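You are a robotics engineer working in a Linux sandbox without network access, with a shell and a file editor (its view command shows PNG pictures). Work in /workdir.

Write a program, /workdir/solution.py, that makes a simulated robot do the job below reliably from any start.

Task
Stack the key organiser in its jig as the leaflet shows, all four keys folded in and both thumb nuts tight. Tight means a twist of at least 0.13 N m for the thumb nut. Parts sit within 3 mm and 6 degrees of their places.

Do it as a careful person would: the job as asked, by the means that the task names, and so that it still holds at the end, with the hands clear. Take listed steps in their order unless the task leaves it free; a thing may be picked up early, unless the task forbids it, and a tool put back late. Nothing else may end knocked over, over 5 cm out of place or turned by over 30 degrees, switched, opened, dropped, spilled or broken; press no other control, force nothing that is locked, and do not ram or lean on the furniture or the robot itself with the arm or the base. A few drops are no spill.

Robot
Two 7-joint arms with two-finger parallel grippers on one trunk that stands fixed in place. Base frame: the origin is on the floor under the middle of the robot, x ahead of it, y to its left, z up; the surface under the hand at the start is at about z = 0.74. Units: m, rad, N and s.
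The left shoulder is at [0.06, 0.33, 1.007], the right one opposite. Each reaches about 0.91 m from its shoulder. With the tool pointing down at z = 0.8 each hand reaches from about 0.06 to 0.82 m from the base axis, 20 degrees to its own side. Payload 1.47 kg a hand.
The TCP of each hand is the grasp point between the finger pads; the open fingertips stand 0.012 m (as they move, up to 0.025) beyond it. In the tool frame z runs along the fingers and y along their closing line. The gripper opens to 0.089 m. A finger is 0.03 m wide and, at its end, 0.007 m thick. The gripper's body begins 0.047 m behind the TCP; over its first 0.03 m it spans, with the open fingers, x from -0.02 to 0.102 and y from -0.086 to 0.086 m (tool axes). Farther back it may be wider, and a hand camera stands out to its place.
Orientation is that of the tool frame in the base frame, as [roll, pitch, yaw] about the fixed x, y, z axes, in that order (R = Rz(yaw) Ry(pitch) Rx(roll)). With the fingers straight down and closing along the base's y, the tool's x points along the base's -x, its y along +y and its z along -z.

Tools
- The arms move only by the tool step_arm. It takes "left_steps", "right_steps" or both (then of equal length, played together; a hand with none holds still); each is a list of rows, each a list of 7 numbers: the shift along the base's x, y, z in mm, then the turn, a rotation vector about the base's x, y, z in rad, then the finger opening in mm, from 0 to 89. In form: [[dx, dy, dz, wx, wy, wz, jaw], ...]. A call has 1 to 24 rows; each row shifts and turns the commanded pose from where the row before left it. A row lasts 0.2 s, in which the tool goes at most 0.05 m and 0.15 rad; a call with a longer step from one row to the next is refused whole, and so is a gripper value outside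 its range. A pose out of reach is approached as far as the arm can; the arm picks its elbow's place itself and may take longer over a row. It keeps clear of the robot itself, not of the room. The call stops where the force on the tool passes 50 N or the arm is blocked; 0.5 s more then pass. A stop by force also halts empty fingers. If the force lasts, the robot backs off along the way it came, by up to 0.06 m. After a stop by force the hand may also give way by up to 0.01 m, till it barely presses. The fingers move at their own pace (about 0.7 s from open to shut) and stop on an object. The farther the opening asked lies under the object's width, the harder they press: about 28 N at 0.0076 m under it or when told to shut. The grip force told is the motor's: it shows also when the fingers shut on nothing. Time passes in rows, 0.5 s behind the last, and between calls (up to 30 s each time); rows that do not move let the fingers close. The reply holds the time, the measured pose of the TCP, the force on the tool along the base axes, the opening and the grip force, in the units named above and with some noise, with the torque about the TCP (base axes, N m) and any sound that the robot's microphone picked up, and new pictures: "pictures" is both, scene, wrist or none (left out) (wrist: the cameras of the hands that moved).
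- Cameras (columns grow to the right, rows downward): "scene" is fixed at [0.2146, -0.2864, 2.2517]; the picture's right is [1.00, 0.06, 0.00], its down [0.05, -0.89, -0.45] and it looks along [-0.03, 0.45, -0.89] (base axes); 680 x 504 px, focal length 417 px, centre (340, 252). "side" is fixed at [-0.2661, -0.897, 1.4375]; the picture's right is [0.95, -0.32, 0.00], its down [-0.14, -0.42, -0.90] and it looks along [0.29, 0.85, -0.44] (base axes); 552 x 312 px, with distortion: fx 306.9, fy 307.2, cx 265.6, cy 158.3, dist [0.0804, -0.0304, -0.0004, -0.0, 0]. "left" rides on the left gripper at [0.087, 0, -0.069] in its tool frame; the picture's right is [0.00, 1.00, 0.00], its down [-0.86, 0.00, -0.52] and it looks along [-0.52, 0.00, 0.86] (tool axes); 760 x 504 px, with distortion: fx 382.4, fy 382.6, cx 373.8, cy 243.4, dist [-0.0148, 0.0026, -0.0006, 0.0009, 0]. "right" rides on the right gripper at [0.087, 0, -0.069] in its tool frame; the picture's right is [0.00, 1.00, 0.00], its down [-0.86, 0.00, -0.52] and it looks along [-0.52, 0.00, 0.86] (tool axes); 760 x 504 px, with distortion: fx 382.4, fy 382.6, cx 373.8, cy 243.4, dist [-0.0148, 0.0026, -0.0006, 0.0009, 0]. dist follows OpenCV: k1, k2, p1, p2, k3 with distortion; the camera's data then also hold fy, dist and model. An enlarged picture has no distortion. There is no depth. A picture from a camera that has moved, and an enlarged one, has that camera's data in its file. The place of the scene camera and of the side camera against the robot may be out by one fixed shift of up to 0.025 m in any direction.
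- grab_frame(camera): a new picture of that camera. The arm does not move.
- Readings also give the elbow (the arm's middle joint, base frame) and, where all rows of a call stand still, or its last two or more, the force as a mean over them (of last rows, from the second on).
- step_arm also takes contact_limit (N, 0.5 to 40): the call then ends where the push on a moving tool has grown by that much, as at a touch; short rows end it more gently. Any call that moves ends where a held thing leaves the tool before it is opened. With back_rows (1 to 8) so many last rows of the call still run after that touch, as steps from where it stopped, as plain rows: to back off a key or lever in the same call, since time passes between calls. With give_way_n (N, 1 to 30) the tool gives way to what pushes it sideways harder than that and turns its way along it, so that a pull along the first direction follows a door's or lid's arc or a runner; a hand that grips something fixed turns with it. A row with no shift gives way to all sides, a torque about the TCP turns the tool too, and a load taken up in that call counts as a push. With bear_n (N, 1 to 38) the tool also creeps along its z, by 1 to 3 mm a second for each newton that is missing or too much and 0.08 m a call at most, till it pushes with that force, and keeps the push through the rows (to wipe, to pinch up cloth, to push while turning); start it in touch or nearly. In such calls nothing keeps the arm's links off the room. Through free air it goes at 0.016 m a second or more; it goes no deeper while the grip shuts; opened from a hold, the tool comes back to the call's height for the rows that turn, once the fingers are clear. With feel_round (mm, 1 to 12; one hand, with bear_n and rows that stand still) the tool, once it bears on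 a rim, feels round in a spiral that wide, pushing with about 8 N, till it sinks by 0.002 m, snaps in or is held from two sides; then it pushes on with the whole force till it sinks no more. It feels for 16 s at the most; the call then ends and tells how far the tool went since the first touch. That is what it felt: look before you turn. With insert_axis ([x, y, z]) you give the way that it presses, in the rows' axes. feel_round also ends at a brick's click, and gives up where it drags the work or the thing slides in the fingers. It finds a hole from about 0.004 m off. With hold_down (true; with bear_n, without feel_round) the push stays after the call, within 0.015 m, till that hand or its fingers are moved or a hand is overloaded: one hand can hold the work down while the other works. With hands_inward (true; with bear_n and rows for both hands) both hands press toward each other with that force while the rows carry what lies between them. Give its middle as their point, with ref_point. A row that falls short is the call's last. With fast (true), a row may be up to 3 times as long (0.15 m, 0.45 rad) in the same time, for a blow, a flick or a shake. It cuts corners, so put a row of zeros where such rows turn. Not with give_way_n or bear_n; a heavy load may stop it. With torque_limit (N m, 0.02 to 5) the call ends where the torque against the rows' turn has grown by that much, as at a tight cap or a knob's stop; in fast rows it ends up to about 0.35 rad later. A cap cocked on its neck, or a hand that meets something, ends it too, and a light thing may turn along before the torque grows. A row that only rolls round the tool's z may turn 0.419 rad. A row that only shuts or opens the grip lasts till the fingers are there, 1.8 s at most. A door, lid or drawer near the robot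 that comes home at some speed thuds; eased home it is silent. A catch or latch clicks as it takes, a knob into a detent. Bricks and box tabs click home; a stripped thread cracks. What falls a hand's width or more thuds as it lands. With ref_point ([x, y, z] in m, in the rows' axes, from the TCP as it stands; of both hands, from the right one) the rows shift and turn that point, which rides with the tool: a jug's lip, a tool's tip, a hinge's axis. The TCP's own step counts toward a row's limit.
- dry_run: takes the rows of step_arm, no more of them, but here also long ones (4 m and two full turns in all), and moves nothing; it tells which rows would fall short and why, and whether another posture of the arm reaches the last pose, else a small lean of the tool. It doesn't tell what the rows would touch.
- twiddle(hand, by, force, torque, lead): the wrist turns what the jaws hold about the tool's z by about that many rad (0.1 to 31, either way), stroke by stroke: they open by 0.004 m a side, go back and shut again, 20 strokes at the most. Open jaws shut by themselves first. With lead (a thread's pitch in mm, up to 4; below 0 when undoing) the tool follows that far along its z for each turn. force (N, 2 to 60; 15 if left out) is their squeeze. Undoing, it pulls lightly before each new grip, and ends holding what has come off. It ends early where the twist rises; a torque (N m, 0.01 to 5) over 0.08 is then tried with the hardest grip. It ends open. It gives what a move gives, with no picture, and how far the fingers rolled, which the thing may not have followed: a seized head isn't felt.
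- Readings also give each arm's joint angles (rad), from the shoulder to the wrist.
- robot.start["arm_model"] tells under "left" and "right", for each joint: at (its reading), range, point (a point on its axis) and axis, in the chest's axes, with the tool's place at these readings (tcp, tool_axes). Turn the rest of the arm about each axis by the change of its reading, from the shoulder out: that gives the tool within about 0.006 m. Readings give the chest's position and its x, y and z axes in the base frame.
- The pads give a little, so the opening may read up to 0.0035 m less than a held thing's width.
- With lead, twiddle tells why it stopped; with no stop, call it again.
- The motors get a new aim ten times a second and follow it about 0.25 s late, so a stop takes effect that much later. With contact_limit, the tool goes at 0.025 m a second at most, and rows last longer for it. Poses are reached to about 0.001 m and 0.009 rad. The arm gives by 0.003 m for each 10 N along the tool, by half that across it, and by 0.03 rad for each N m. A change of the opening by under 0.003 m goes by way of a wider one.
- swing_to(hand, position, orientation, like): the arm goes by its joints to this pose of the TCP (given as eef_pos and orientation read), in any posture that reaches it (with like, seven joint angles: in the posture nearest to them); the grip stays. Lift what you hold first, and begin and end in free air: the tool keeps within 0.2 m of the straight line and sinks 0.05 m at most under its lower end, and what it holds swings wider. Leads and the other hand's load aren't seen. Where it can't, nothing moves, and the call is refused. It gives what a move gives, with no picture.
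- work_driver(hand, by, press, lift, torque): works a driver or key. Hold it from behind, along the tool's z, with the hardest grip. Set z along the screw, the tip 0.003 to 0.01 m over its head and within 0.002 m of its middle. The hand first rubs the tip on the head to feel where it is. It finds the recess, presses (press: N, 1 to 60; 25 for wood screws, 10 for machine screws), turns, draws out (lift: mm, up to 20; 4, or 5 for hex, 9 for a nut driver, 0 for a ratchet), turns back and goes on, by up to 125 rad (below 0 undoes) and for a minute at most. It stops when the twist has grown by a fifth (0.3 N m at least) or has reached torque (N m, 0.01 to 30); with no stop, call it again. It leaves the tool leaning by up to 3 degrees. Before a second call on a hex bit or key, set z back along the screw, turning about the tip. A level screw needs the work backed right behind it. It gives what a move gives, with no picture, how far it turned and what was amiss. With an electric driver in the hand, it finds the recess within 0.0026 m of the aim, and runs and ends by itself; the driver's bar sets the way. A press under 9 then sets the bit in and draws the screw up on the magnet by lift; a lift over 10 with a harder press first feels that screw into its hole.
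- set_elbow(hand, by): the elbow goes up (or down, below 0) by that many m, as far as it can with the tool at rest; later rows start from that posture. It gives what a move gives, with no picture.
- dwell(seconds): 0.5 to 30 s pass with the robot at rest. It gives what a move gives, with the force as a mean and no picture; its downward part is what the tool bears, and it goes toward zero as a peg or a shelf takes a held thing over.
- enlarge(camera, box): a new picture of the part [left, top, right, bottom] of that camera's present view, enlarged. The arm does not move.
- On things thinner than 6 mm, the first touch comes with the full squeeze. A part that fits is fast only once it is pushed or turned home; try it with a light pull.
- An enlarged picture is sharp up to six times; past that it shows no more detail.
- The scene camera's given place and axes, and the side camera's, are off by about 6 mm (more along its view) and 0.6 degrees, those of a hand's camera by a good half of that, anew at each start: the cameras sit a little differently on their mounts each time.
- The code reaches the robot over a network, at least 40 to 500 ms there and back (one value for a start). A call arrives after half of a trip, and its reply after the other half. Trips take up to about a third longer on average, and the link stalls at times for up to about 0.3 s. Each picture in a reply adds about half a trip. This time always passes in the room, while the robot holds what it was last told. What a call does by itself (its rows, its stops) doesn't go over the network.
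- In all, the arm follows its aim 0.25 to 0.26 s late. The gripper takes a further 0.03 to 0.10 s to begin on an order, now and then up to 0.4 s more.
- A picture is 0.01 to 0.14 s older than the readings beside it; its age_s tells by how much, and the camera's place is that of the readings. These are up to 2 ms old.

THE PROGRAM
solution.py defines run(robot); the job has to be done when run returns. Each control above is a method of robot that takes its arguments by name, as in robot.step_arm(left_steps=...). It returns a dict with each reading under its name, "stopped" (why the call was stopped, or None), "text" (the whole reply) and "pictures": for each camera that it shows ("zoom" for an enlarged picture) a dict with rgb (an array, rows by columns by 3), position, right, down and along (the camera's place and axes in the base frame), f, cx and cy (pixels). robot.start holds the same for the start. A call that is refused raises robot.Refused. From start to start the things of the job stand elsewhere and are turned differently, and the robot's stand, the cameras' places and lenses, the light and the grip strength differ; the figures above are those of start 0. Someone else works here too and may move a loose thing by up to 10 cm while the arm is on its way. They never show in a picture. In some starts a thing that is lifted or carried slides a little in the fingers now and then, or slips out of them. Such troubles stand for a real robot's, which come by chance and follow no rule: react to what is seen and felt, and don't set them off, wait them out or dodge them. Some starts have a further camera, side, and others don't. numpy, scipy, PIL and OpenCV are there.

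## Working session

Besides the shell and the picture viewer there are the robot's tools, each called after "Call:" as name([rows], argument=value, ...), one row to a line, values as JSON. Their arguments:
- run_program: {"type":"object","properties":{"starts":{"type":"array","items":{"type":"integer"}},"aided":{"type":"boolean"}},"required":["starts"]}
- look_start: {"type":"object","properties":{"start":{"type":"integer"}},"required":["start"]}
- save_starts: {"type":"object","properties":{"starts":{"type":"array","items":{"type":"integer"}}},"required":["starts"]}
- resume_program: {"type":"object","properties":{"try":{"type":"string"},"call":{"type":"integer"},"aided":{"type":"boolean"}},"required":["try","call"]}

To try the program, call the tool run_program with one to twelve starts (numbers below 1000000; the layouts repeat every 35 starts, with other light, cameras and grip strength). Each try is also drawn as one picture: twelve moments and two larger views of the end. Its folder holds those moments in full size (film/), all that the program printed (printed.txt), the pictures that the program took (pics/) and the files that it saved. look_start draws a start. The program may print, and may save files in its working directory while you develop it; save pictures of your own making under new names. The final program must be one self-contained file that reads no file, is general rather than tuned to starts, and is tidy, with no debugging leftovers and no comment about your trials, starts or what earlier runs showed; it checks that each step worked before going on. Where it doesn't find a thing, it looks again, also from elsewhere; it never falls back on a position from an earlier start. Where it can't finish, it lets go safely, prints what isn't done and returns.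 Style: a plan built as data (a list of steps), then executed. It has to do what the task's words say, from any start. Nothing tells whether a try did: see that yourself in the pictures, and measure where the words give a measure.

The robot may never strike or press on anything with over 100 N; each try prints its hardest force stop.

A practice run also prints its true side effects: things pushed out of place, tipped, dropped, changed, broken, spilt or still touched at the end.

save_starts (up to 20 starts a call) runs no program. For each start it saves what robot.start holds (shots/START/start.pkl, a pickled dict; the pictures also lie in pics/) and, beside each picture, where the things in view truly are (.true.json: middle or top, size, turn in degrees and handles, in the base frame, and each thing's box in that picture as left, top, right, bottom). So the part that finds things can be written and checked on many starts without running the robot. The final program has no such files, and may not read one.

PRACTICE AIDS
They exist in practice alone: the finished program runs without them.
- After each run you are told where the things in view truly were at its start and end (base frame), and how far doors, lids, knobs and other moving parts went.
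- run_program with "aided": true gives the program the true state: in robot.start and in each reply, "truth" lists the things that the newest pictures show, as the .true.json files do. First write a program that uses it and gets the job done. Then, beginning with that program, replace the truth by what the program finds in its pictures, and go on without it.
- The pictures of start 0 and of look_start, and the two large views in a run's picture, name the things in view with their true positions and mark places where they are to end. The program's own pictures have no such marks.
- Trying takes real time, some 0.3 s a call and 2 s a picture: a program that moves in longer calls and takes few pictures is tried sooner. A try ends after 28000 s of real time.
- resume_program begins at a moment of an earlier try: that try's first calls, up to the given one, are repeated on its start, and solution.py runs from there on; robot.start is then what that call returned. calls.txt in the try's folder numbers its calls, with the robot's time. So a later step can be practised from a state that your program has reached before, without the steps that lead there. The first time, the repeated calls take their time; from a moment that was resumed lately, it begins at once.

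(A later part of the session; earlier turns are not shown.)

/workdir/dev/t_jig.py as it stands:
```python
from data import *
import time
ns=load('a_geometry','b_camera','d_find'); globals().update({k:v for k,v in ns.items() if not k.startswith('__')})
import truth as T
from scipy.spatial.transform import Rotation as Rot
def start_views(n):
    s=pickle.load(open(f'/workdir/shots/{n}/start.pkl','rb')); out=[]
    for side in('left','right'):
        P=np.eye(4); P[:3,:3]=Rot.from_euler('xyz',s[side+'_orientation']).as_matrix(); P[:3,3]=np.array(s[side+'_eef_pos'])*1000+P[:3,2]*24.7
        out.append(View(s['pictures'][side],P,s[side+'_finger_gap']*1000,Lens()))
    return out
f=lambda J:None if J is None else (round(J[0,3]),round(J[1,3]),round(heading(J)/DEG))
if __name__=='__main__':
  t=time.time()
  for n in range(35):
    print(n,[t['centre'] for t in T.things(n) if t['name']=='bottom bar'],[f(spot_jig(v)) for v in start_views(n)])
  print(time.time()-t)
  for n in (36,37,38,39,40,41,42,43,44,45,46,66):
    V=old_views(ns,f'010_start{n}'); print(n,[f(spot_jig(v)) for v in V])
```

```bash
cd /workdir; cat src/a_geometry.py src/b_camera.py
```

```text
"""Stacks the key organiser in its jig. Lengths are in mm, poses are 4 x 4 frames."""
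import itertools
from dataclasses import dataclass, field

import cv2
import numpy as np
from scipy import ndimage
from scipy.optimize import least_squares
from scipy.spatial.transform import Rotation

DEG = np.pi / 180


# ---------------------------------------------------------------- geometry

def shift(x=0.0, y=0.0, z=0.0):
    pose = np.eye(4)
    pose[:3, 3] = x, y, z
    return pose


def turn(x=0.0, y=0.0, z=0.0):
    pose = np.eye(4)
    pose[:3, :3] = cv2.Rodrigues(np.array([x, y, z], float))[0]
    return pose


def inverse(pose):
    return np.linalg.inv(pose)


def carry(pose, points):
    """Points given in a frame (or in a stack of frames), in that frame's parent."""
    return np.asarray(points) @ np.swapaxes(pose[..., :3, :3], -1, -2) + pose[..., None, :3, 3]


def place_of(pose):
    return pose[..., :3, 3]


def heading(pose):
    return np.arctan2(pose[..., 1, 0], pose[..., 0, 0])


def slant(pose):
    return np.arccos(np.clip(abs(pose[..., 2, 2]), 0, 1))


def wrap(angle):
    return (angle + np.pi) % (2 * np.pi) - np.pi


def turn_between(first, second):
    return Rotation.from_matrix(second[:3, :3] @ first[:3, :3].T).as_rotvec()


def distance(first, second):
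    return np.linalg.norm(place_of(first) - place_of(second), axis=-1)


def raised(pose, height):
    return shift(z=height) @ pose


# ---------------------------------------------------------------- shapes

TABLE, BOARD, RIB = 740.0, 748.0, 756.0     # heights of what a part may lie on
JIG_TOP, POST_TOP, POST_SPAN = 757.0, 783.0, 45.0


def rim(length, width, radius, z, x=0.0, lower=False, step=1.5):
    """Samples of a level edge round a rounded box: place, tangent and the side it is seen from."""
    angles = (np.arange(4)[:, None] + np.linspace(0, 1, 9)).ravel() * np.pi / 2
    corners = np.repeat([[1, 1], [-1, 1], [-1, -1], [1, -1]], 9, axis=0)
    ring = corners * [length / 2 - radius, width / 2 - radius] + radius * np.c_[np.cos(angles), np.sin(angles)]
    ring, angles = np.vstack([ring, ring[:1]]), np.r_[angles, 2 * np.pi]
    run = np.r_[0, np.cumsum(np.linalg.norm(np.diff(ring, axis=0), axis=1) + 1e-9)]
    at = np.linspace(0, run[-1], max(16, int(run[-1] / step)), endpoint=False)
    px, py, out = (np.interp(at, run, values) for values in (ring[:, 0] + x, ring[:, 1], angles))
    zero = np.zeros_like(px)
    facing = np.c_[np.cos(out), np.sin(out), zero] if lower else np.c_[zero, zero, zero + 1]
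    return np.stack([np.c_[px, py, zero + z], np.c_[-np.sin(out), np.cos(out), zero], facing], axis=1)


def slab(length, width, radius, height, bevel=0.3, step=1.5):
    return np.vstack([rim(length - 2 * bevel, width - 2 * bevel, radius - bevel, height - bevel, step=step),
                      rim(length, width, radius, bevel, lower=True, step=step)])


def hole(diameter, z, x=0.0):
    return rim(diameter, diameter, diameter / 2, z, x)


def blade():
    sides = rim(30, 8, 0.1, 3.6, x=24)
    return sides[(abs(sides[:, 1, 0]) > 0.99) & (sides[:, 0, 0] > 12)]


def spots(radius, z, xs=(0.0,)):
    angles = np.arange(16) * np.pi / 8
    return np.vstack([np.c_[x + radius * np.cos(angles), radius * np.sin(angles), np.full(16, z)] for x in xs])


@dataclass(eq=False)
class Kind:
    """A kind of part. Its frame lies on its underside, in its hole (the bar's: between its holes)."""
    name: str
    width: float
    height: float
    extent: tuple                           # from where to where it reaches along its x
    edges: np.ndarray
    face: np.ndarray                        # points on its coloured top
    hue: tuple                              # middle and half range, degrees
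    saturation: tuple
    symmetry: int                           # 1: has a way round; 2: two alike; 0: round


def key_kind(colour, hue, saturation):
    edges = np.vstack([slab(22, 22, 6.5, 5, bevel=0.4), hole(6.1, 5), blade()])
    return Kind(colour + " key", 22, 5, (-11, 41), edges, spots(7, 5), hue, saturation, 1)


def lying_nut_edges():
    parts = []
    for side in (1, -1):
        face = np.vstack([rim(17.4, 17.4, 8.7, 4.7), rim(17.4, 17.4, 8.7, 4.7, lower=True), hole(6, 5)])
        face = face @ turn(y=side * 90 * DEG)[:3, :3].T
        face[:, 0, 2] += 8.7
        parts.append(face)
    flanks = rim(10, 17.6, 0.1, 8.7)
    return np.vstack(parts + [flanks[abs(flanks[:, 1, 0]) > 0.99]])


RED_KEY = key_kind("red", (4, 10), (0.3, 1))
BLUE_KEY = key_kind("blue", (220, 25), (0.3, 1))
YELLOW_KEY = key_kind("yellow", (52, 9), (0.35, 1))
GREEN_KEY = key_kind("green", (125, 35), (0.2, 1))
SPACER = Kind("spacer", 20, 3, (-10, 10), np.vstack([slab(20, 20, 10, 3, 0.15), hole(6.1, 3)]),
              spots(6.5, 3), (0, 360), (0, 0.22), 0)
TOP_BAR = Kind("top bar", 22, 4, (-56, 56),
               np.vstack([slab(112, 22, 6.5, 4, 0.25, step=3), hole(6.1, 4, -45), hole(6.1, 4, 45)]),
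               spots(7, 4, (-45, -22, 0, 22, 45)), (20, 8), (0.35, 1), 2)
NUT = Kind("thumb nut", 18, 10, (-9, 9), np.vstack([slab(18, 18, 9, 10, 0.3), hole(6, 10)]),
           spots(6, 10), (52, 13.5), (0.25, 1), 0)
LYING_NUT = Kind("thumb nut", 18, 17.4, (-5, 5), lying_nut_edges(), spots(3.5, 16.5), NUT.hue, NUT.saturation, 2)
JIG_EDGES = np.vstack([slab(170, 54, 4.5, JIG_TOP - TABLE, step=3), rim(113, 23, 0.5, JIG_TOP - TABLE, step=3)])


# ---------------------------------------------------------------- cameras

MOUNT = shift(87, 0, -69 - 24.7) @ turn(y=-31.1 * DEG) @ turn(z=90 * DEG)


@dataclass
class Lens:
    """What is known of a hand camera: where it sits, and the colour that it gives the table."""
    mount: np.ndarray = field(default_factory=MOUNT.copy)
    grey: np.ndarray = None


def sample(image, pixels):
    """The image's values at an array of pixel places; zero outside."""
    flat = pixels.reshape(-1, 2).astype(np.float32)
    padded = np.vstack([flat, np.zeros((-len(flat) % 1024, 2), np.float32)]).reshape(-1, 1024, 2)
    values = cv2.remap(image, padded, None, cv2.INTER_LINEAR)
    return values.reshape(-1, *image.shape[2:])[:len(flat)].reshape(pixels.shape[:-1] + image.shape[2:])


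class View:
    """A picture of a hand camera with the pose that the hand had."""

    def __init__(self, picture, pose, gap, lens):
        self.rgb = np.asarray(picture["rgb"], np.float32)
        self.pose, self.lens = pose, lens
        self.focal = np.array([picture["f"], picture.get("fy", picture["f"])])
        self.centre = np.array([picture["cx"], picture["cy"]]) - 0.5
        self.distortion = picture.get("dist", [0.0] * 5)
        self.clear = self.past_fingers(gap)
        smooth = cv2.GaussianBlur(self.rgb, (0, 0), 0.8)
        level = 8 * (cv2.GaussianBlur(self.rgb.max(axis=2), (0, 0), 6)[..., None] + 15)
        across, down = (cv2.Sobel(smooth, cv2.CV_32F, *way) / level for way in ((1, 0), (0, 1)))
        self.tensor = np.dstack([(a * b).sum(axis=2) for a, b in ((across, across), (across, down), (down, down))])

    @property
    def camera(self):
        return self.pose @ self.lens.mount

    def project(self, points):
        seen = (points - place_of(self.camera)) @ self.camera[:3, :3]
        depth = np.maximum(seen[..., 2], 1e-3)
        x, y = np.clip(seen[..., 0] / depth, -2, 2), np.clip(seen[..., 1] / depth, -2, 2)
        k1, k2, p1, p2, k3 = self.distortion
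        r2 = x * x + y * y
        gain = 1 + r2 * (k1 + r2 * (k2 + r2 * k3))
        bent = np.stack([x * gain + 2 * p1 * x * y + p2 * (r2 + 2 * x * x),
                         y * gain + 2 * p2 * x * y + p1 * (r2 + 2 * y * y)], axis=-1)
        return bent * self.focal + self.centre

    def past_fingers(self, gap):
        """One where the picture shows the room, zero at its border and on the fingers."""
        clear = np.zeros(self.rgb.shape[:2], np.float32)
        clear[3:-3, 3:-3] = 1
        half, drawn_back = gap / 2, shift(z=-12.5 * (gap / 89) ** 3.5)
        links = [(16, half - 0.5, half + 9, 1, -20), (17, half - 0.5, half + 15, -14, -50), (22, half + 2, half + 26, -36, -58),
                 (24, 8, 66, -66, -74)]
        for side in (1, -1):
            boxes = [np.array(list(itertools.product((-x, x), (side * inner, side * outer), (low, high))), float)
                     for x, inner, outer, low, high in links]
            for solid in (boxes[0], boxes[1], np.vstack(boxes[2:])):
                pixels = self.project(carry(self.pose @ drawn_back, solid)).round().astype(np.int32)
                cv2.fillConvexPoly(clear, cv2.convexHull(pixels), 0)
        return clear

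    def colours(self, points):
        """Hue (degrees), saturation and brightness (the table's is one) at points, and which are in sight."""
        pixels = self.project(points)
        grey = np.full(3, 150.0) if self.lens.grey is None else self.lens.grey
        rgb = (sample(self.rgb, pixels) / grey).astype(np.float32)
        hsv = cv2.cvtColor(rgb.reshape(1, -1, 3), cv2.COLOR_RGB2HSV).reshape(rgb.shape)
        hsv[..., 0] -= 14 * (hsv[..., 1] - 0.6)             # warm colours turn yellower as they deepen in shade
        return hsv, sample(self.clear, pixels) > 0.5

    def sharpness(self, pixels, normals):
        """How steeply the colour changes along the normals."""
        xx, xy, yy = np.moveaxis(sample(self.tensor, pixels), -1, 0)
        nx, ny = normals[..., 0], normals[..., 1]
        return np.sqrt(np.maximum(xx * nx * nx + 2 * xy * nx * ny + yy * ny * ny, 0))

    def trace(self, edges, poses):
        """Where the edges fall in the picture: pixels, normals, and whether each is in sight."""
        points = carry(poses, edges[:, 0])
        pixels = self.project(points)
        along = self.project(carry(poses, edges[:, 0] + 0.1 * edges[:, 1])) - pixels
        normals = along[..., ::-1] * [1, -1] / (np.linalg.norm(along, axis=-1, keepdims=True) + 1e-9)
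        facing = edges[:, 2] @ np.swapaxes(poses[..., :3, :3], -1, -2)
        ray = place_of(self.camera) - points
        faces = np.sum(facing * ray, axis=-1) > 0.15 * np.linalg.norm(ray, axis=-1)
        return pixels, normals, faces & (sample(self.clear, pixels) > 0.5)


# ---------------------------------------------------------------- fitting shapes to pictures

FAINT = 0.04                                # the sharpness of an edge that is just seen


def agreement(views, edges, poses):
    """For each pose, the share of the shape's edges that the pictures show (0 to 1)."""
    total = count = 0
    for view in views:
        pixels, normals, seen = view.trace(edges, poses)
        across = view.sharpness(pixels, normals)
        clean = np.maximum(across - view.sharpness(pixels, normals[..., ::-1] * [1, -1]), 0)
        total = total + np.sum(seen * clean / (clean + FAINT), axis=-1)
        count = count + np.maximum(seen.sum(axis=-1), 0.3 * len(edges))
    return total / count


def find_edges(view, edges, pose, reach):
    """The picture's edges nearest to the shape's: shape points, pixels, normals, weights."""
    pixels, normals, seen = view.trace(edges, pose)
    pixels, normals, points = pixels[seen], normals[seen], edges[seen, 0]
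    if not len(points):
        return points, pixels, normals, np.zeros(0)
    steps = np.arange(-reach - 1, reach + 1.1)
    profile = view.sharpness(pixels[:, None] + steps[:, None] * normals[:, None], normals[:, None])
    before, here, after = profile[:, :-2], profile[:, 1:-1], profile[:, 2:]
    merit = here * (here >= before) * (here >= after) * np.exp(-0.5 * (steps[1:-1] / reach) ** 2)
    row, best = np.arange(len(points)), merit.argmax(axis=1)
    a, b, c = before[row, best], here[row, best], after[row, best]
    offset = steps[best + 1] + np.clip(0.5 * (a - c) / np.minimum(a - 2 * b + c, -1e-9), -0.5, 0.5)
    return points, pixels + offset[:, None] * normals, normals, (merit[row, best] > 0) * b * b / (b * b + FAINT ** 2)


def adjust(views, edges, pose_for, spread, starts=None, reaches=(3, 2, 2)):
    """Fits the unknowns of pose_for, which are about zero within spread, to the pictures' edges."""
    spread = np.asarray(spread, float)
    unknowns = np.zeros(len(spread))
    for reach in reaches:
        poses = starts or [pose_for(unknowns * spread)] * len(views)
        found = [find_edges(view, edges, pose, reach) for view, pose in zip(views, poses)]

        def misfit(scaled):
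            pose = pose_for(scaled * spread)
            gaps = [weights * np.sum((view.project(carry(pose, points)) - pixels) * normals, axis=1)
                    for view, (points, pixels, normals, weights) in zip(views, found)]
            gaps = np.concatenate(gaps)
            return np.r_[gaps / (1 + (gaps / 0.7) ** 2) ** 0.25, 2 * scaled]

        unknowns, starts = least_squares(misfit, unknowns, max_nfev=25, xtol=1e-4).x, None
    return pose_for(unknowns * spread)


def nudged(pose, by):
    """The pose shifted and turned along its own axes."""
    return pose @ shift(*by[:3]) @ turn(*by[3:6])


def spread_round(pose, span, step, yaws=(0.0,), lifts=(0.0,)):
    """A stack of poses on a grid round a pose."""
    steps = np.arange(-round(span / step), round(span / step) + 1) * step
    offsets = np.array(list(itertools.product(steps, steps, lifts)))
    poses = np.repeat([pose @ turn(z=yaw) for yaw in yaws], len(offsets), axis=0)
    poses[:, :3, 3] += np.tile(offsets, (len(yaws), 1))
    return poses


def best_of(views, edges, poses):
    return poses[np.argmax(agreement(views, edges, poses))]
```

```bash
cd /workdir; cat src/c_hand.py src/d_find.py
```

```text
# ---------------------------------------------------------------- hands

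TIP = 24.7                                  # fingertips beyond the TCP
TO_TCP = shift(z=-TIP)
DOWN = np.diag([-1.0, 1.0, -1.0, 1.0])
ARM_LENGTH, WRIST_OFFSET, WRIST_TO_TIP = 648.5, 76.0, 271.5
STILL = 2                                   # rows that let an arm come to rest


def hand_pose(place, yaw, lean=(0.0, 0.0)):
    """Fingertips at a place, pointing down, with the wrist tipped towards lean."""
    return shift(*place) @ turn(-lean[1], lean[0]) @ turn(z=yaw) @ DOWN


def yaw_and_lean(pose):
    up = -pose[:3, 2]
    lean = up[:2] / np.sinc(np.arccos(np.clip(up[2], -1, 1)) / np.pi)
    return heading(turn(lean[1], -lean[0]) @ pose @ DOWN), lean


class Hand:
    """One arm. Its pose is that of the point between the fingertips."""

    def __init__(self, robot, side):
        self.robot, self.side = robot, side
        self.sign = 1 if side == "left" else -1
        self.shoulder = np.array([60.0, 330.0 * self.sign, 1007.0])
        self.read(robot.start)
        self.aim, self.jaw = self.pose, 89.0

    def read(self, reply):
        self.reply = reply
        tcp = shift(*1000 * np.array(reply[self.side + "_eef_pos"]))
        tcp[:3, :3] = Rotation.from_euler("xyz", reply[self.side + "_orientation"]).as_matrix()
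        self.pose = tcp @ shift(z=TIP)
        self.gap = 1000 * reply[self.side + "_finger_gap"]
        self.roll = reply[self.side + "_joint angles"][6] + np.pi

    def spare_reach(self, pose):
        """How much farther the arm could stretch at this pose."""
        axis = pose[..., :3, 2]
        arm = place_of(pose) - WRIST_TO_TIP * axis - self.shoulder
        along = np.sum(arm * axis, axis=-1)
        across = np.sqrt(np.maximum(np.sum(arm * arm, axis=-1) - along ** 2, 0))
        return ARM_LENGTH - np.hypot(across - WRIST_OFFSET, along)

    def bearing(self, pose):
        offset = place_of(pose) - self.shoulder
        return np.arctan2(offset[..., 1], offset[..., 0])

    def roll_at(self, pose):
        """The last joint's angle at this pose; its stops lie near zero and a full turn."""
        yaw = np.arctan2(-pose[..., 0, 1] - pose[..., 1, 0], pose[..., 1, 1] - pose[..., 0, 0])
        return self.sign * (yaw - self.bearing(pose)) % (2 * np.pi)

    def line(self, start, end, stride, roll=None):
        """Poses from start to end, with the wrist turning the way that its stops allow."""
        first = self.roll_at(start)
        if roll is not None:
            first = roll + wrap(first - roll)
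        spin = self.sign * (self.roll_at(end) - first) + wrap(self.bearing(end) - self.bearing(start))
        (yaw, lean), (_, end_lean) = yaw_and_lean(start), yaw_and_lean(end)
        if distance(start, end) < 60 and np.linalg.norm(turn_between(start, end)) < 0.2 and abs(spin) < np.pi:
            spin = wrap(spin)
        angle = abs(spin) + np.linalg.norm(end_lean - lean)
        count = int(max(distance(start, end) / stride, angle / 0.14)) + 1
        return [hand_pose(place_of(start) * (1 - t) + place_of(end) * t, yaw + spin * t,
                          lean * (1 - t) + end_lean * t) for t in np.arange(1, count + 1) / count]

    def follow(self, path, **options):
        """Runs through the poses. Returns why the arm stopped, if it did."""
        for first in range(0, len(path), 24):
            tcps = [pose @ TO_TCP for pose in [self.aim] + path[first:first + 24]]
            rows = [[*map(float, place_of(b) - place_of(a)), *map(float, turn_between(a, b)), float(self.jaw)]
                    for a, b in zip(tcps, tcps[1:])]
            self.read(self.robot.step_arm(**{self.side + "_steps": rows}, **options))
            if self.reply["stopped"]:
                self.aim = self.pose
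                return self.reply["stopped"]
            self.aim = path[first:first + 24][-1]
        return None

    def move(self, *targets, stride=40.0, **options):
        """Goes through free air by way of the targets and comes to rest at the last."""
        path, start, roll = [], self.aim, self.roll
        for target in targets:
            path += self.line(start, target, stride, roll)
            start, roll = target, None
        stopped = self.follow(path + [start] * STILL, **options)
        error = place_of(self.pose) - place_of(self.aim)
        if np.linalg.norm(error) > 4 or np.linalg.norm(turn_between(self.aim, self.pose)) > 0.03:
            self.follow([self.aim] * STILL)
            self.aim = self.pose
        else:
            self.aim = shift(*error / 2) @ self.aim
        return stopped

    def lower(self, target, limit=3.0, stride=2.0):
        """Goes gently to a pose beneath. Returns whether it touched something on the way."""
        start = self.aim
        touched = self.follow(self.line(start, target, stride), contact_limit=limit)
        if touched:
            way = (place_of(target) - place_of(start)) / distance(start, target)
            self.aim = shift(*way * (way @ (place_of(self.pose) - place_of(start)))) @ start
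        return bool(touched)

    def feel(self, radius=3.0, force=6.0):
        """Feels for the hole with what the hand holds. Returns how far it sank."""
        before = self.pose[2, 3]
        self.follow([self.aim] * 2, bear_n=force, feel_round=radius, insert_axis=[0, 0, -1])
        self.aim = self.pose
        return before - self.pose[2, 3]

    def set_jaw(self, opening):
        self.jaw = opening
        return self.follow([self.aim])


# ---------------------------------------------------------------- finding things

def ramp(value, zero, one):
    return np.clip((value - zero) / (one - zero), 0, 1)


def woodiness(hsv, tolerance):
    hue, saturation, bright = np.moveaxis(hsv, -1, 0)
    return ramp(abs(hue - 34), tolerance + 3, tolerance) * ramp(saturation, 0.15, 0.25) * ramp(bright, 0.15, 0.25)


def likeness(kind, hsv):
    """How well colours suit a kind of part (0 to 1)."""
    hue, saturation, bright = np.moveaxis(hsv, -1, 0)
    (middle, half), (low, high) = kind.hue, kind.saturation
    off = abs((hue - middle + 180) % 360 - 180)
    return (ramp(off, half + 1.5, half - 1.5) * ramp(saturation, low - 0.08, low) * ramp(saturation, high + 0.2, high)
            * ramp(bright, 0.08, 0.16))


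def level_grid(frame, xs, ys, z):
    """Points of a level grid in a frame; rows run along its x."""
    x, y = np.meshgrid(xs, ys, indexing="ij")
    return carry(frame, np.dstack([x, y, np.full(x.shape, z - frame[2, 3])]))


def box_filter(image, length, width, angle):
    """The mean of an image over a turned box round each pixel."""
    size = int(np.hypot(length, width) / 2) + 1
    x, y = np.mgrid[-size:size + 1, -size:size + 1]
    along, across = x * np.cos(angle) + y * np.sin(angle), y * np.cos(angle) - x * np.sin(angle)
    kernel = ramp(abs(along), length / 2 + 0.5, length / 2 - 0.5) * ramp(abs(across), width / 2 + 0.5, width / 2 - 0.5)
    return cv2.filter2D(image.astype(np.float32), -1, kernel / kernel.sum(), borderType=cv2.BORDER_CONSTANT)


def spot_jig(view):
    """The jig's pose, if the picture shows its wooden frame round the dark bottom bar."""
    cell = 3.0
    grid = level_grid(np.eye(4), np.arange(100, 1000, cell), np.arange(-900, 900, cell), JIG_TOP)
    hsv, seen = view.colours(grid)
    wood = woodiness(hsv, 12) * seen
    dark = (1 - wood) * ramp(hsv[..., 1] * hsv[..., 2], 0.35, 0.2) * seen
    peaks = []
    for angle in np.arange(0, 180, 5) * DEG:
        inner, outer = (box_filter(wood, length / cell, width / cell, angle) for length, width in ((122, 32), (164, 48)))
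        frame = (outer * 164 * 48 - inner * 122 * 32) / (164 * 48 - 122 * 32)
        score = np.minimum(frame, box_filter(dark, 106 / cell, 17 / cell, angle))
        at = np.unravel_index(score.argmax(), score.shape)
        peaks.append((score[at], angle, at))
    score, angle, at = max(peaks)
    if score < 0.65:
        return None
    rough = shift(*grid[at][:2], TABLE) @ turn(z=angle)
    pose = best_of([view], JIG_EDGES[::3], spread_round(rough, 5, 1.0, np.arange(-4, 5) * DEG))
    pose = adjust([view], JIG_EDGES, lambda by: nudged(pose, by), [3, 3, 5, 0.01, 0.01, 0.03])
    corners = carry(pose, [[x, y, JIG_TOP - TABLE] for x in (-80, 0, 80) for y in (-25, 25)])
    if agreement([view], JIG_EDGES, pose) < 0.4 or not view.colours(corners)[1].all():
        return None
    angle = heading(pose)
    if np.cos(angle - np.arctan2(pose[1, 3], pose[0, 3]) - 90 * DEG) < 0:
        angle += np.pi
    return shift(pose[0, 3], pose[1, 3], TABLE) @ turn(z=angle)


def calibrate(views, jig, jig_spread):
    """Fits a hand camera's mount, and the jig's pose, to pictures of the jig. Returns the latter."""
    lens = views[0].lens
    starts = []
    for view in views:
        rough = best_of([view], JIG_EDGES[::3], spread_round(jig, 12, 1.0, np.array([-1.0, 0.0, 1.0]) * DEG))
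        starts.append(adjust([view], JIG_EDGES, lambda by: nudged(rough, by), [3, 3, 4, 0.01, 0.01, 0.03], reaches=(5, 3)))

    def pose_for(by):
        lens.mount = nudged(MOUNT, by)
        return jig @ shift(by[6], by[7]) @ turn(z=by[8])

    spread = [4, 4, 4, 0.008, 0.008, 0.008, jig_spread, jig_spread, jig_spread / 200]
    return adjust(views, JIG_EDGES, pose_for, spread, starts)


def table_grey(view, jig):
    """The colour of the bare table round the jig in a picture."""
    pixels = view.project(level_grid(jig, np.arange(-150, 150, 4.0), np.arange(-60, 150, 4.0), TABLE))
    rgb = sample(view.rgb, pixels)[sample(view.clear, pixels) > 0.5]
    rgb = rgb[(rgb.min(axis=1) > 40) & (rgb.max(axis=1) < 1.4 * rgb.min(axis=1))]
    return np.median(rgb, axis=0)


def evidence(view, kind, pose):
    """How well one picture shows a part at a pose (0 to 1); None where the part would be out of sight."""
    hsv, seen = view.colours(carry(pose, kind.face))
    if seen.mean() < 0.4:
        return None
    return float(agreement([view], kind.edges, pose) * ramp(likeness(kind, hsv)[seen].mean(), 0.2, 0.7))


def colour_spots(view, kind, grid, cell):
    """Places on a grid where a picture shows a patch of a part's colour, with the ways it may point."""
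    hsv, seen = view.colours(grid)
    like = likeness(kind, hsv) * seen
    if kind is SPACER:
        white = hsv[..., 2] * (1 - hsv[..., 1])
        around = ndimage.percentile_filter(white[::2, ::2], 45, size=int(20 / cell))
        like = like * ramp(white / (cv2.resize(around, white.shape[::-1]) + 0.05), 1.1, 1.3)
    long = kind.extent[0] < -20
    angles = np.arange(0, 180, 6) * DEG if long else [0.0]
    size = np.array([100, 16] if long else [0.75 * kind.width] * 2) / cell
    scores = np.array([box_filter(like, *size, angle) for angle in angles])
    score, found = scores.max(axis=0), []
    for _ in range(6):
        at = np.unravel_index(score.argmax(), score.shape)
        if score[at] < 0.4:
            break
        found.append((grid[at], angles[scores[:, at[0], at[1]].argmax()]))
        score[np.linalg.norm(grid - grid[at], axis=-1) < (60 if long else 16)] = 0
    return found


def fit_lying(views, kind, pose, tilt=0.0):
    """Refines the pose of a part that lies about there; a part near a known height lies level on it."""
    free = adjust(views, kind.edges, lambda by: nudged(pose, by), [3, 3, 5, tilt, tilt, 0.2 if kind.symmetry else 0])
    level = min((TABLE, BOARD, RIB), key=lambda z: abs(z - free[2, 3]))
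    if abs(level - free[2, 3]) > 3 or slant(free) > 7 * DEG:
        return free
    ray = place_of(free) - place_of(views[-1].camera)
    flat = shift(*place_of(free) + ray * (level - free[2, 3]) / ray[2]) @ turn(z=heading(free))
    return adjust(views, kind.edges, lambda by: nudged(flat, by), [3, 3, 0, 0, 0, 0.2 if kind.symmetry else 0])


def along_sight(view, kind, poses, heights):
    """The poses slid along a camera's lines of sight to other heights."""
    ray = place_of(poses) + [0, 0, kind.height] - place_of(view.camera)
    slid = np.repeat(poses[None], len(heights), axis=0)
    slid[..., :3, 3] += ray * ((np.asarray(heights)[:, None] - poses[:, 2, 3]) / ray[:, 2])[..., None]
    return slid.reshape(-1, 4, 4)


def sight(views, kind, grid, cell):
    """Possible poses of parts of a kind, each with the evidence of every picture that should show it."""
    found = []
    for view in views:
        for place, angle in colour_spots(view, kind, grid, cell):
            guess = shift(*place[:2], place[2] - kind.height) @ turn(z=angle)
            if any(np.linalg.norm(view.project(place) - view.project(place_of(pose) + [0, 0, kind.height])) < 8
                   and max(shown) > 0.45 for pose, shown in found):
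                continue
            yaws = {TOP_BAR: np.arange(-4, 5, 2), LYING_NUT: np.arange(0, 180, 12)}.get(
                kind, np.arange(0, 360, 8) if kind.symmetry else np.zeros(1)) * DEG
            rough = best_of([view], kind.edges[::2], spread_round(guess, 4 if kind.symmetry else 6, 1.0, yaws))
            poses = along_sight(view, kind, spread_round(rough, 1.5, 0.75), np.arange(TABLE, 773, 4))
            pose = fit_lying(views, kind, best_of(views, kind.edges, poses))
            shown = [value for value in (evidence(other, kind, pose) for other in views) if value is not None]
            if shown:
                found.append((pose, shown))
    return found
```

```bash
cd /workdir; cat dev/data.py dev/t_sur.py dev/t_col.py; cat dev/exp_head.py; cat dev/exp_nut.py; nproc; free -g
```

```text
import pickle,glob,json,numpy as np,sys
sys.path.insert(0,'/workdir/dev')
np.set_printoptions(suppress=True,linewidth=220,precision=2)
def load(*names):
    ns={}
    exec(compile(''.join(open(f'/workdir/src/{n}.py').read() for n in names),'src','exec'),ns)
    return ns
def old_views(ns,run):
    out={}; lens={'left':ns['Lens'](),'right':ns['Lens']()}
    for l in pickle.load(open(f'/workdir/runs/{run}/log.pkl','rb')):
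        if 'pose' in l: P=l['pose']
        else:
            P=np.eye(4); P[:3,:3]=l['R']; P[:3,3]=l['p']*1000+l['R'][:,2]*24.7; l['gap']*=1000
        v=ns['View'](l['pic'],P,l['gap'],lens[l['side']]); v.truth=l['truth']; v.tag=l['tag']; v.side=l['side']; v.run=run
        out[len(out)]=v
    return list(out.values())
from t_col import *
def report(V,J,TR):
    cell=1.5; grid=level_grid(J,np.arange(-460,400,cell),np.arange(-220,260,cell),755)
    for k in (RED_KEY,BLUE_KEY,YELLOW_KEY,GREEN_KEY,SPACER,TOP_BAR,NUT,LYING_NUT):
        tp=[tpose(t) for t in TR if KIND[t['name']].name==k.name]; out=[]; hit=set()
        for p,sh in sorted(sight(V,k,grid,cell),key=lambda c:-np.mean(c[1])):
            i=int(np.argmin([distance(p,q) for q in tp])); d=place_of(p)-place_of(tp[i]); true=np.linalg.norm(d)<9
            if true: hit.add(i)
            if true or np.mean(sh)>0.25: out.append(('T' if true else 'F')+str((d if true else place_of(inverse(J)@p)).round().astype(int))+(f'{wrap((heading(p)-heading(tp[i]))*k.symmetry)/DEG/k.symmetry:.0f}d' if k.symmetry and true else '')+' '+'/'.join(str(int(100*x)) for x in sh))
        print('  ',k.name[:6].ljust(6),'MISS' if len(hit)<len(tp) and k is not LYING_NUT else '',' | '.join(out))
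if __name__=='__main__':
  for n in map(int,sys.argv[1:]):
    V,J=calibrated(n); t=time.time(); print(n); report(V[:4],J,truths(V)); print(round(time.time()-t))
from t_jig import *
from mont import mont
KIND={'red key':RED_KEY,'blue key':BLUE_KEY,'yellow key':YELLOW_KEY,'green key':GREEN_KEY,'white spacer':SPACER,'orange top bar':TOP_BAR,'thumb nut':NUT}
def tpose(t):
    k=KIND[t['name']]; c=np.array(t['centre'])*1000
    P=shift(*c)@turn(z=t['yaw']*DEG)@shift(-15 if k.symmetry==1 else 0,0,-k.height/2)
    for z in (740,748,756,758.3,763.3,766.3,771.3):
        if abs(P[2,3]-z)<0.9: P[2,3]=z
    return P
def truths(V):
    out={}
    for v in V:
        for t in v.truth or []:
            if t['name'] in KIND: out[t['name'],tuple(t['centre'])]=t
    return list(out.values())
def calibrated(n):
    V=old_views(ns,f'010_start{n}'); t=[t for v in V for t in v.truth if t['name']=='bottom bar'][0]; J=shift(t['centre'][0]*1000,t['centre'][1]*1000,740)@turn(z=(t['yaw']+180)*DEG)
    if n==66: V=[v for v in V if v.side=='left']
    for side,sp in(('left',0.01),('right',0.01)):
        W=[v for v in V if v.side==side and spot_jig(v) is not None]
        if not W: continue
        J=calibrate(W,J,sp)
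        w=[v for v in V if v.side==side][0]; w.lens.grey=table_grey(w,J)
    return V,J
def plot(rows,fn):
    im=np.full((900,1500,3),255,'u1')
    col={'red key':(0,0,255),'blue key':(255,0,0),'yellow key':(0,200,230),'green key':(0,180,0),'white spacer':(150,150,150),'orange top bar':(0,120,255),'thumb nut':(200,0,200),'wood':(40,70,110),'table':(0,0,0),'blade':(200,200,0)}
    for name,h in rows:
        for hue,s,v in h:
            hue=(hue+20)%360-20; x=(hue+20)*12 if hue<80 else 1200+(hue-80)
            cv2.circle(im,(int(x),int(450-440*s)),1,col[name],-1); cv2.circle(im,(int(x),int(895-200*v)),1,col[name],-1)
    for h in range(-10,80,10): cv2.line(im,((h+20)*12,0),((h+20)*12,900),(220,220,220)); cv2.putText(im,str(h),((h+20)*12,465),0,0.5,(0,0,0))
    for s in np.arange(0,1.01,.2): cv2.putText(im,f'{s:.1f}',(0,int(450-440*s)+5),0,0.5,(0,0,0)); cv2.putText(im,f'{2*s:.1f}',(0,int(895-400*s)),0,0.5,(0,0,0))
    cv2.imwrite(fn,im)
if __name__=='__main__':
  rows=[]
  for n in (36,37,38,39,40,41,42,44,45,46,66):
    V,J=calibrated(n); print(n,place_of(J),heading(J)/DEG,[v.lens.grey for v in V[:2]])
    for t in truths(V):
        k=KIND[t['name']]
        for v in V:
            P=tpose(t); h,s=v.colours(carry(P,k.face))
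            if not s.all() or t['tilt']: continue
            P=best_of([v],k.edges,spread_round(P,3,0.5)); h,s=v.colours(carry(P,k.face)); rows.append((t['name'],h[s][::3]))
    for v in V:
        h,s=v.colours(carry(J,[[x,y,17] for x in range(-60,61,20) for y in(-20,20)])); rows.append(('wood',h[s]))
        h,s=v.colours(carry(J,[[x,y,0] for x in range(-60,61,20) for y in(140,170)])); rows.append(('table',h[s]))
  V=old_views(ns,'014_start0'); M=pickle.load(open('mount0.pkl','rb')); J=shift(680,65,740)@turn(z=90*DEG)
  V[0].lens.mount=M['left']; V[8].lens.mount=M['right']; V[0].lens.grey=table_grey(V[3],J); V[8].lens.grey=table_grey(V[15],J)
  r2=[]
  for v in V:
    for t in truths([v]):
        k=KIND[t['name']]; P=tpose(t)
        if t['name'][:3]!=v.tag[-3:]: continue
        P=best_of([v],k.edges,spread_round(P,1.5,0.3)); h,s=v.colours(carry(P,k.face)); r2.append((t['name'],h[s]))
    if v.tag.startswith(('near','far')) and 'thu' not in v.tag:
        h,s=v.colours(carry(shift(*place_of(v.pose)[:2],748),[[x,y,0] for x in (-20,20) for y in range(-15,16,5)])); r2.append(('wood',h[s]))
  plot(rows,'v0.png'); plot(r2,'v1.png'); mont(['v0.png','v1.png'],1,w=1500,h=900)
import pickle
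np.set_printoptions(suppress=True,linewidth=200,precision=1)
LOG=[]
def say(h,tag):
    r=h.reply
    print(tag,'t',r['clock'],place_of(h.pose),'F',r[h.side+'_wrist_force'],'T',r[h.side+'_wrist_torque'],'gap',round(h.gap,1),r[h.side+'_gripper_force'],'roll',round(h.roll/DEG),round(h.roll_at(h.pose)/DEG),(r['stopped'] or '')[-1:])
def shot(h,tag,name=None):
    h.follow([h.aim],pictures='wrist'); r=h.reply
    LOG.append(dict(tag=tag,side=h.side,pose=h.pose,pic=r['pictures'][h.side],gap=h.gap,truth=r.get('truth')))
    cv2.imwrite(f's{len(LOG)-1:02d}_{tag}.png',LOG[-1]['pic']['rgb'][...,::-1]); pickle.dump(LOG,open('log.pkl','wb'))
    if name: print('   ',tag,[(t['centre'],t['yaw'],t['tilt']) for t in r.get('truth') or [] if t['name']==name])
def transfer(h,name,src,dst,G,width,nut=False):
    h.jaw=width+9
    g=src@G; d=dst@G
    top=lambda p,z=830:raised(p,z-p[2,3])
    h.move(top(h.aim,max(830,h.aim[2,3])),top(g),raised(g,55)); shot(h,'far_'+name[:3])
    h.move(raised(g,20)); shot(h,'near_'+name[:3])
    print(name,'touch',h.lower(g,stride=3)); h.set_jaw(0); say(h,'grip')
    held=inverse(h.pose)@src; held[1,3]=(inverse(G))[1,3]
    d=dst@inverse(held); d[:3,:3]=(dst@G)[:3,:3]
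    hov=raised(d,790-dst[2,3])
    h.move(raised(g,15),stride=10); h.move(top(g),top(d),hov); shot(h,'held_'+name[:3],name)
    h.lower(raised(d,-2)); print('  bottom',place_of(h.pose@held)-place_of(dst))
    for k in range(3):
        if (h.pose@held)[2,3]-dst[2,3]<(1.0 if 'bar' in name else 2.5) or (nut and k): break
        s=h.feel(); say(h,'  feel'); print('  bottom',place_of(h.pose@held)-place_of(dst))
        if s<1: break
    if nut: return
    h.set_jaw(width+9); h.move(raised(h.aim,30),stride=10); shot(h,'after_'+name[:3],name)
import pickle
np.set_printoptions(suppress=True,linewidth=200,precision=1)
LOG=[]
def say(h,tag):
    r=h.reply
    print(tag,'t',r['clock'],place_of(h.pose),'F',r[h.side+'_wrist_force'],'T',r[h.side+'_wrist_torque'],'gap',round(h.gap,1),r[h.side+'_gripper_force'],'roll',round(h.roll/DEG),round(h.roll_at(h.pose)/DEG),(r['stopped'] or '')[-1:])
def shot(h,tag,name=None):
    h.follow([h.aim],pictures='wrist'); r=h.reply
    LOG.append(dict(tag=tag,side=h.side,pose=h.pose,pic=r['pictures'][h.side],gap=h.gap,truth=r.get('truth')))
    cv2.imwrite(f's{len(LOG)-1:02d}_{tag}.png',LOG[-1]['pic']['rgb'][...,::-1]); pickle.dump(LOG,open('log.pkl','wb'))
    if name: print('   ',tag,[(t['centre'],t['yaw'],t['tilt']) for t in r.get('truth') or [] if t['name']==name])
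def transfer(h,name,src,dst,G,width,nut=False):
    h.jaw=width+9
    g=src@G; d=dst@G
    top=lambda p,z=830:raised(p,z-p[2,3])
    h.move(top(h.aim,max(830,h.aim[2,3])),top(g),raised(g,55)); shot(h,'far_'+name[:3])
    h.move(raised(g,20)); shot(h,'near_'+name[:3])
    print(name,'touch',h.lower(g,stride=3)); h.set_jaw(0); say(h,'grip')
    held=inverse(h.pose)@src; held[1,3]=(inverse(G))[1,3]
    d=dst@inverse(held); d[:3,:3]=(dst@G)[:3,:3]
    hov=raised(d,790-dst[2,3])
    h.move(raised(g,15),stride=10); h.move(top(g),top(d),hov); shot(h,'held_'+name[:3],name)
    h.lower(raised(d,-2)); print('  bottom',place_of(h.pose@held)-place_of(dst))
    for k in range(3):
        if (h.pose@held)[2,3]-dst[2,3]<(1.0 if 'bar' in name else 2.5) or (nut and k): break
        s=h.feel(); say(h,'  feel'); print('  bottom',place_of(h.pose@held)-place_of(dst))
        if s<1: break
    if nut: return
    h.set_jaw(width+9); h.move(raised(h.aim,30),stride=10); shot(h,'after_'+name[:3],name)
def run(robot):
    R=Hand(robot,'right'); L=Hand(robot,'left')
    park=lambda h:h.move(raised(h.aim,max(0,850-h.aim[2,3])),hand_pose((440,h.sign*450,950),h.sign*90*DEG))
    park(R)
    K=lambda i:shift(602,258,756)@turn(z=-93*DEG)@shift(-15,46*(i-1.5))
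    PL=lambda z,a=-90:shift(680,110,z)@turn(z=a*DEG); PR=lambda z,a=90:shift(680,20,z)@turn(z=a*DEG)
    G=lambda psi,pitch=0,z=0,x=0:shift(x,0,z)@turn(z=psi*DEG)@DOWN@turn(y=pitch*DEG)
    transfer(L,'red key',K(1),PL(758.3),G(180),22)
    transfer(L,'blue key',K(3),PR(758.3),G(180),22)
    park(L)
    transfer(R,'white spacer',shift(673,-173,756)@turn(z=-165*DEG),PR(763.3,-150),G(0,4),20)
    transfer(R,'white spacer',shift(676.5,-113,756)@turn(z=-160*DEG),PL(763.3,-145),G(0,14),20)
    park(R)
    transfer(L,'yellow key',K(0),PL(766.3),G(0,0,-1),22)
    transfer(L,'green key',K(2),PR(766.3),G(0,0,-1),22)
    park(L)
    transfer(R,'orange top bar',shift(731,-146,756)@turn(z=-93*DEG),shift(680,65,771.3)@turn(z=-90*DEG),G(0,10,-2),22)
    park(R)
    transfer(L,'thumb nut',shift(605,34,740)@turn(z=90*DEG),PL(775.3,90),G(0,0,3),18,nut=True)
    shot(L,'nut_on','thumb nut')
2
               total        used        free      shared  buff/cache   available
Mem:               3           0           3           0           0           3
Swap:              0           0           0
```

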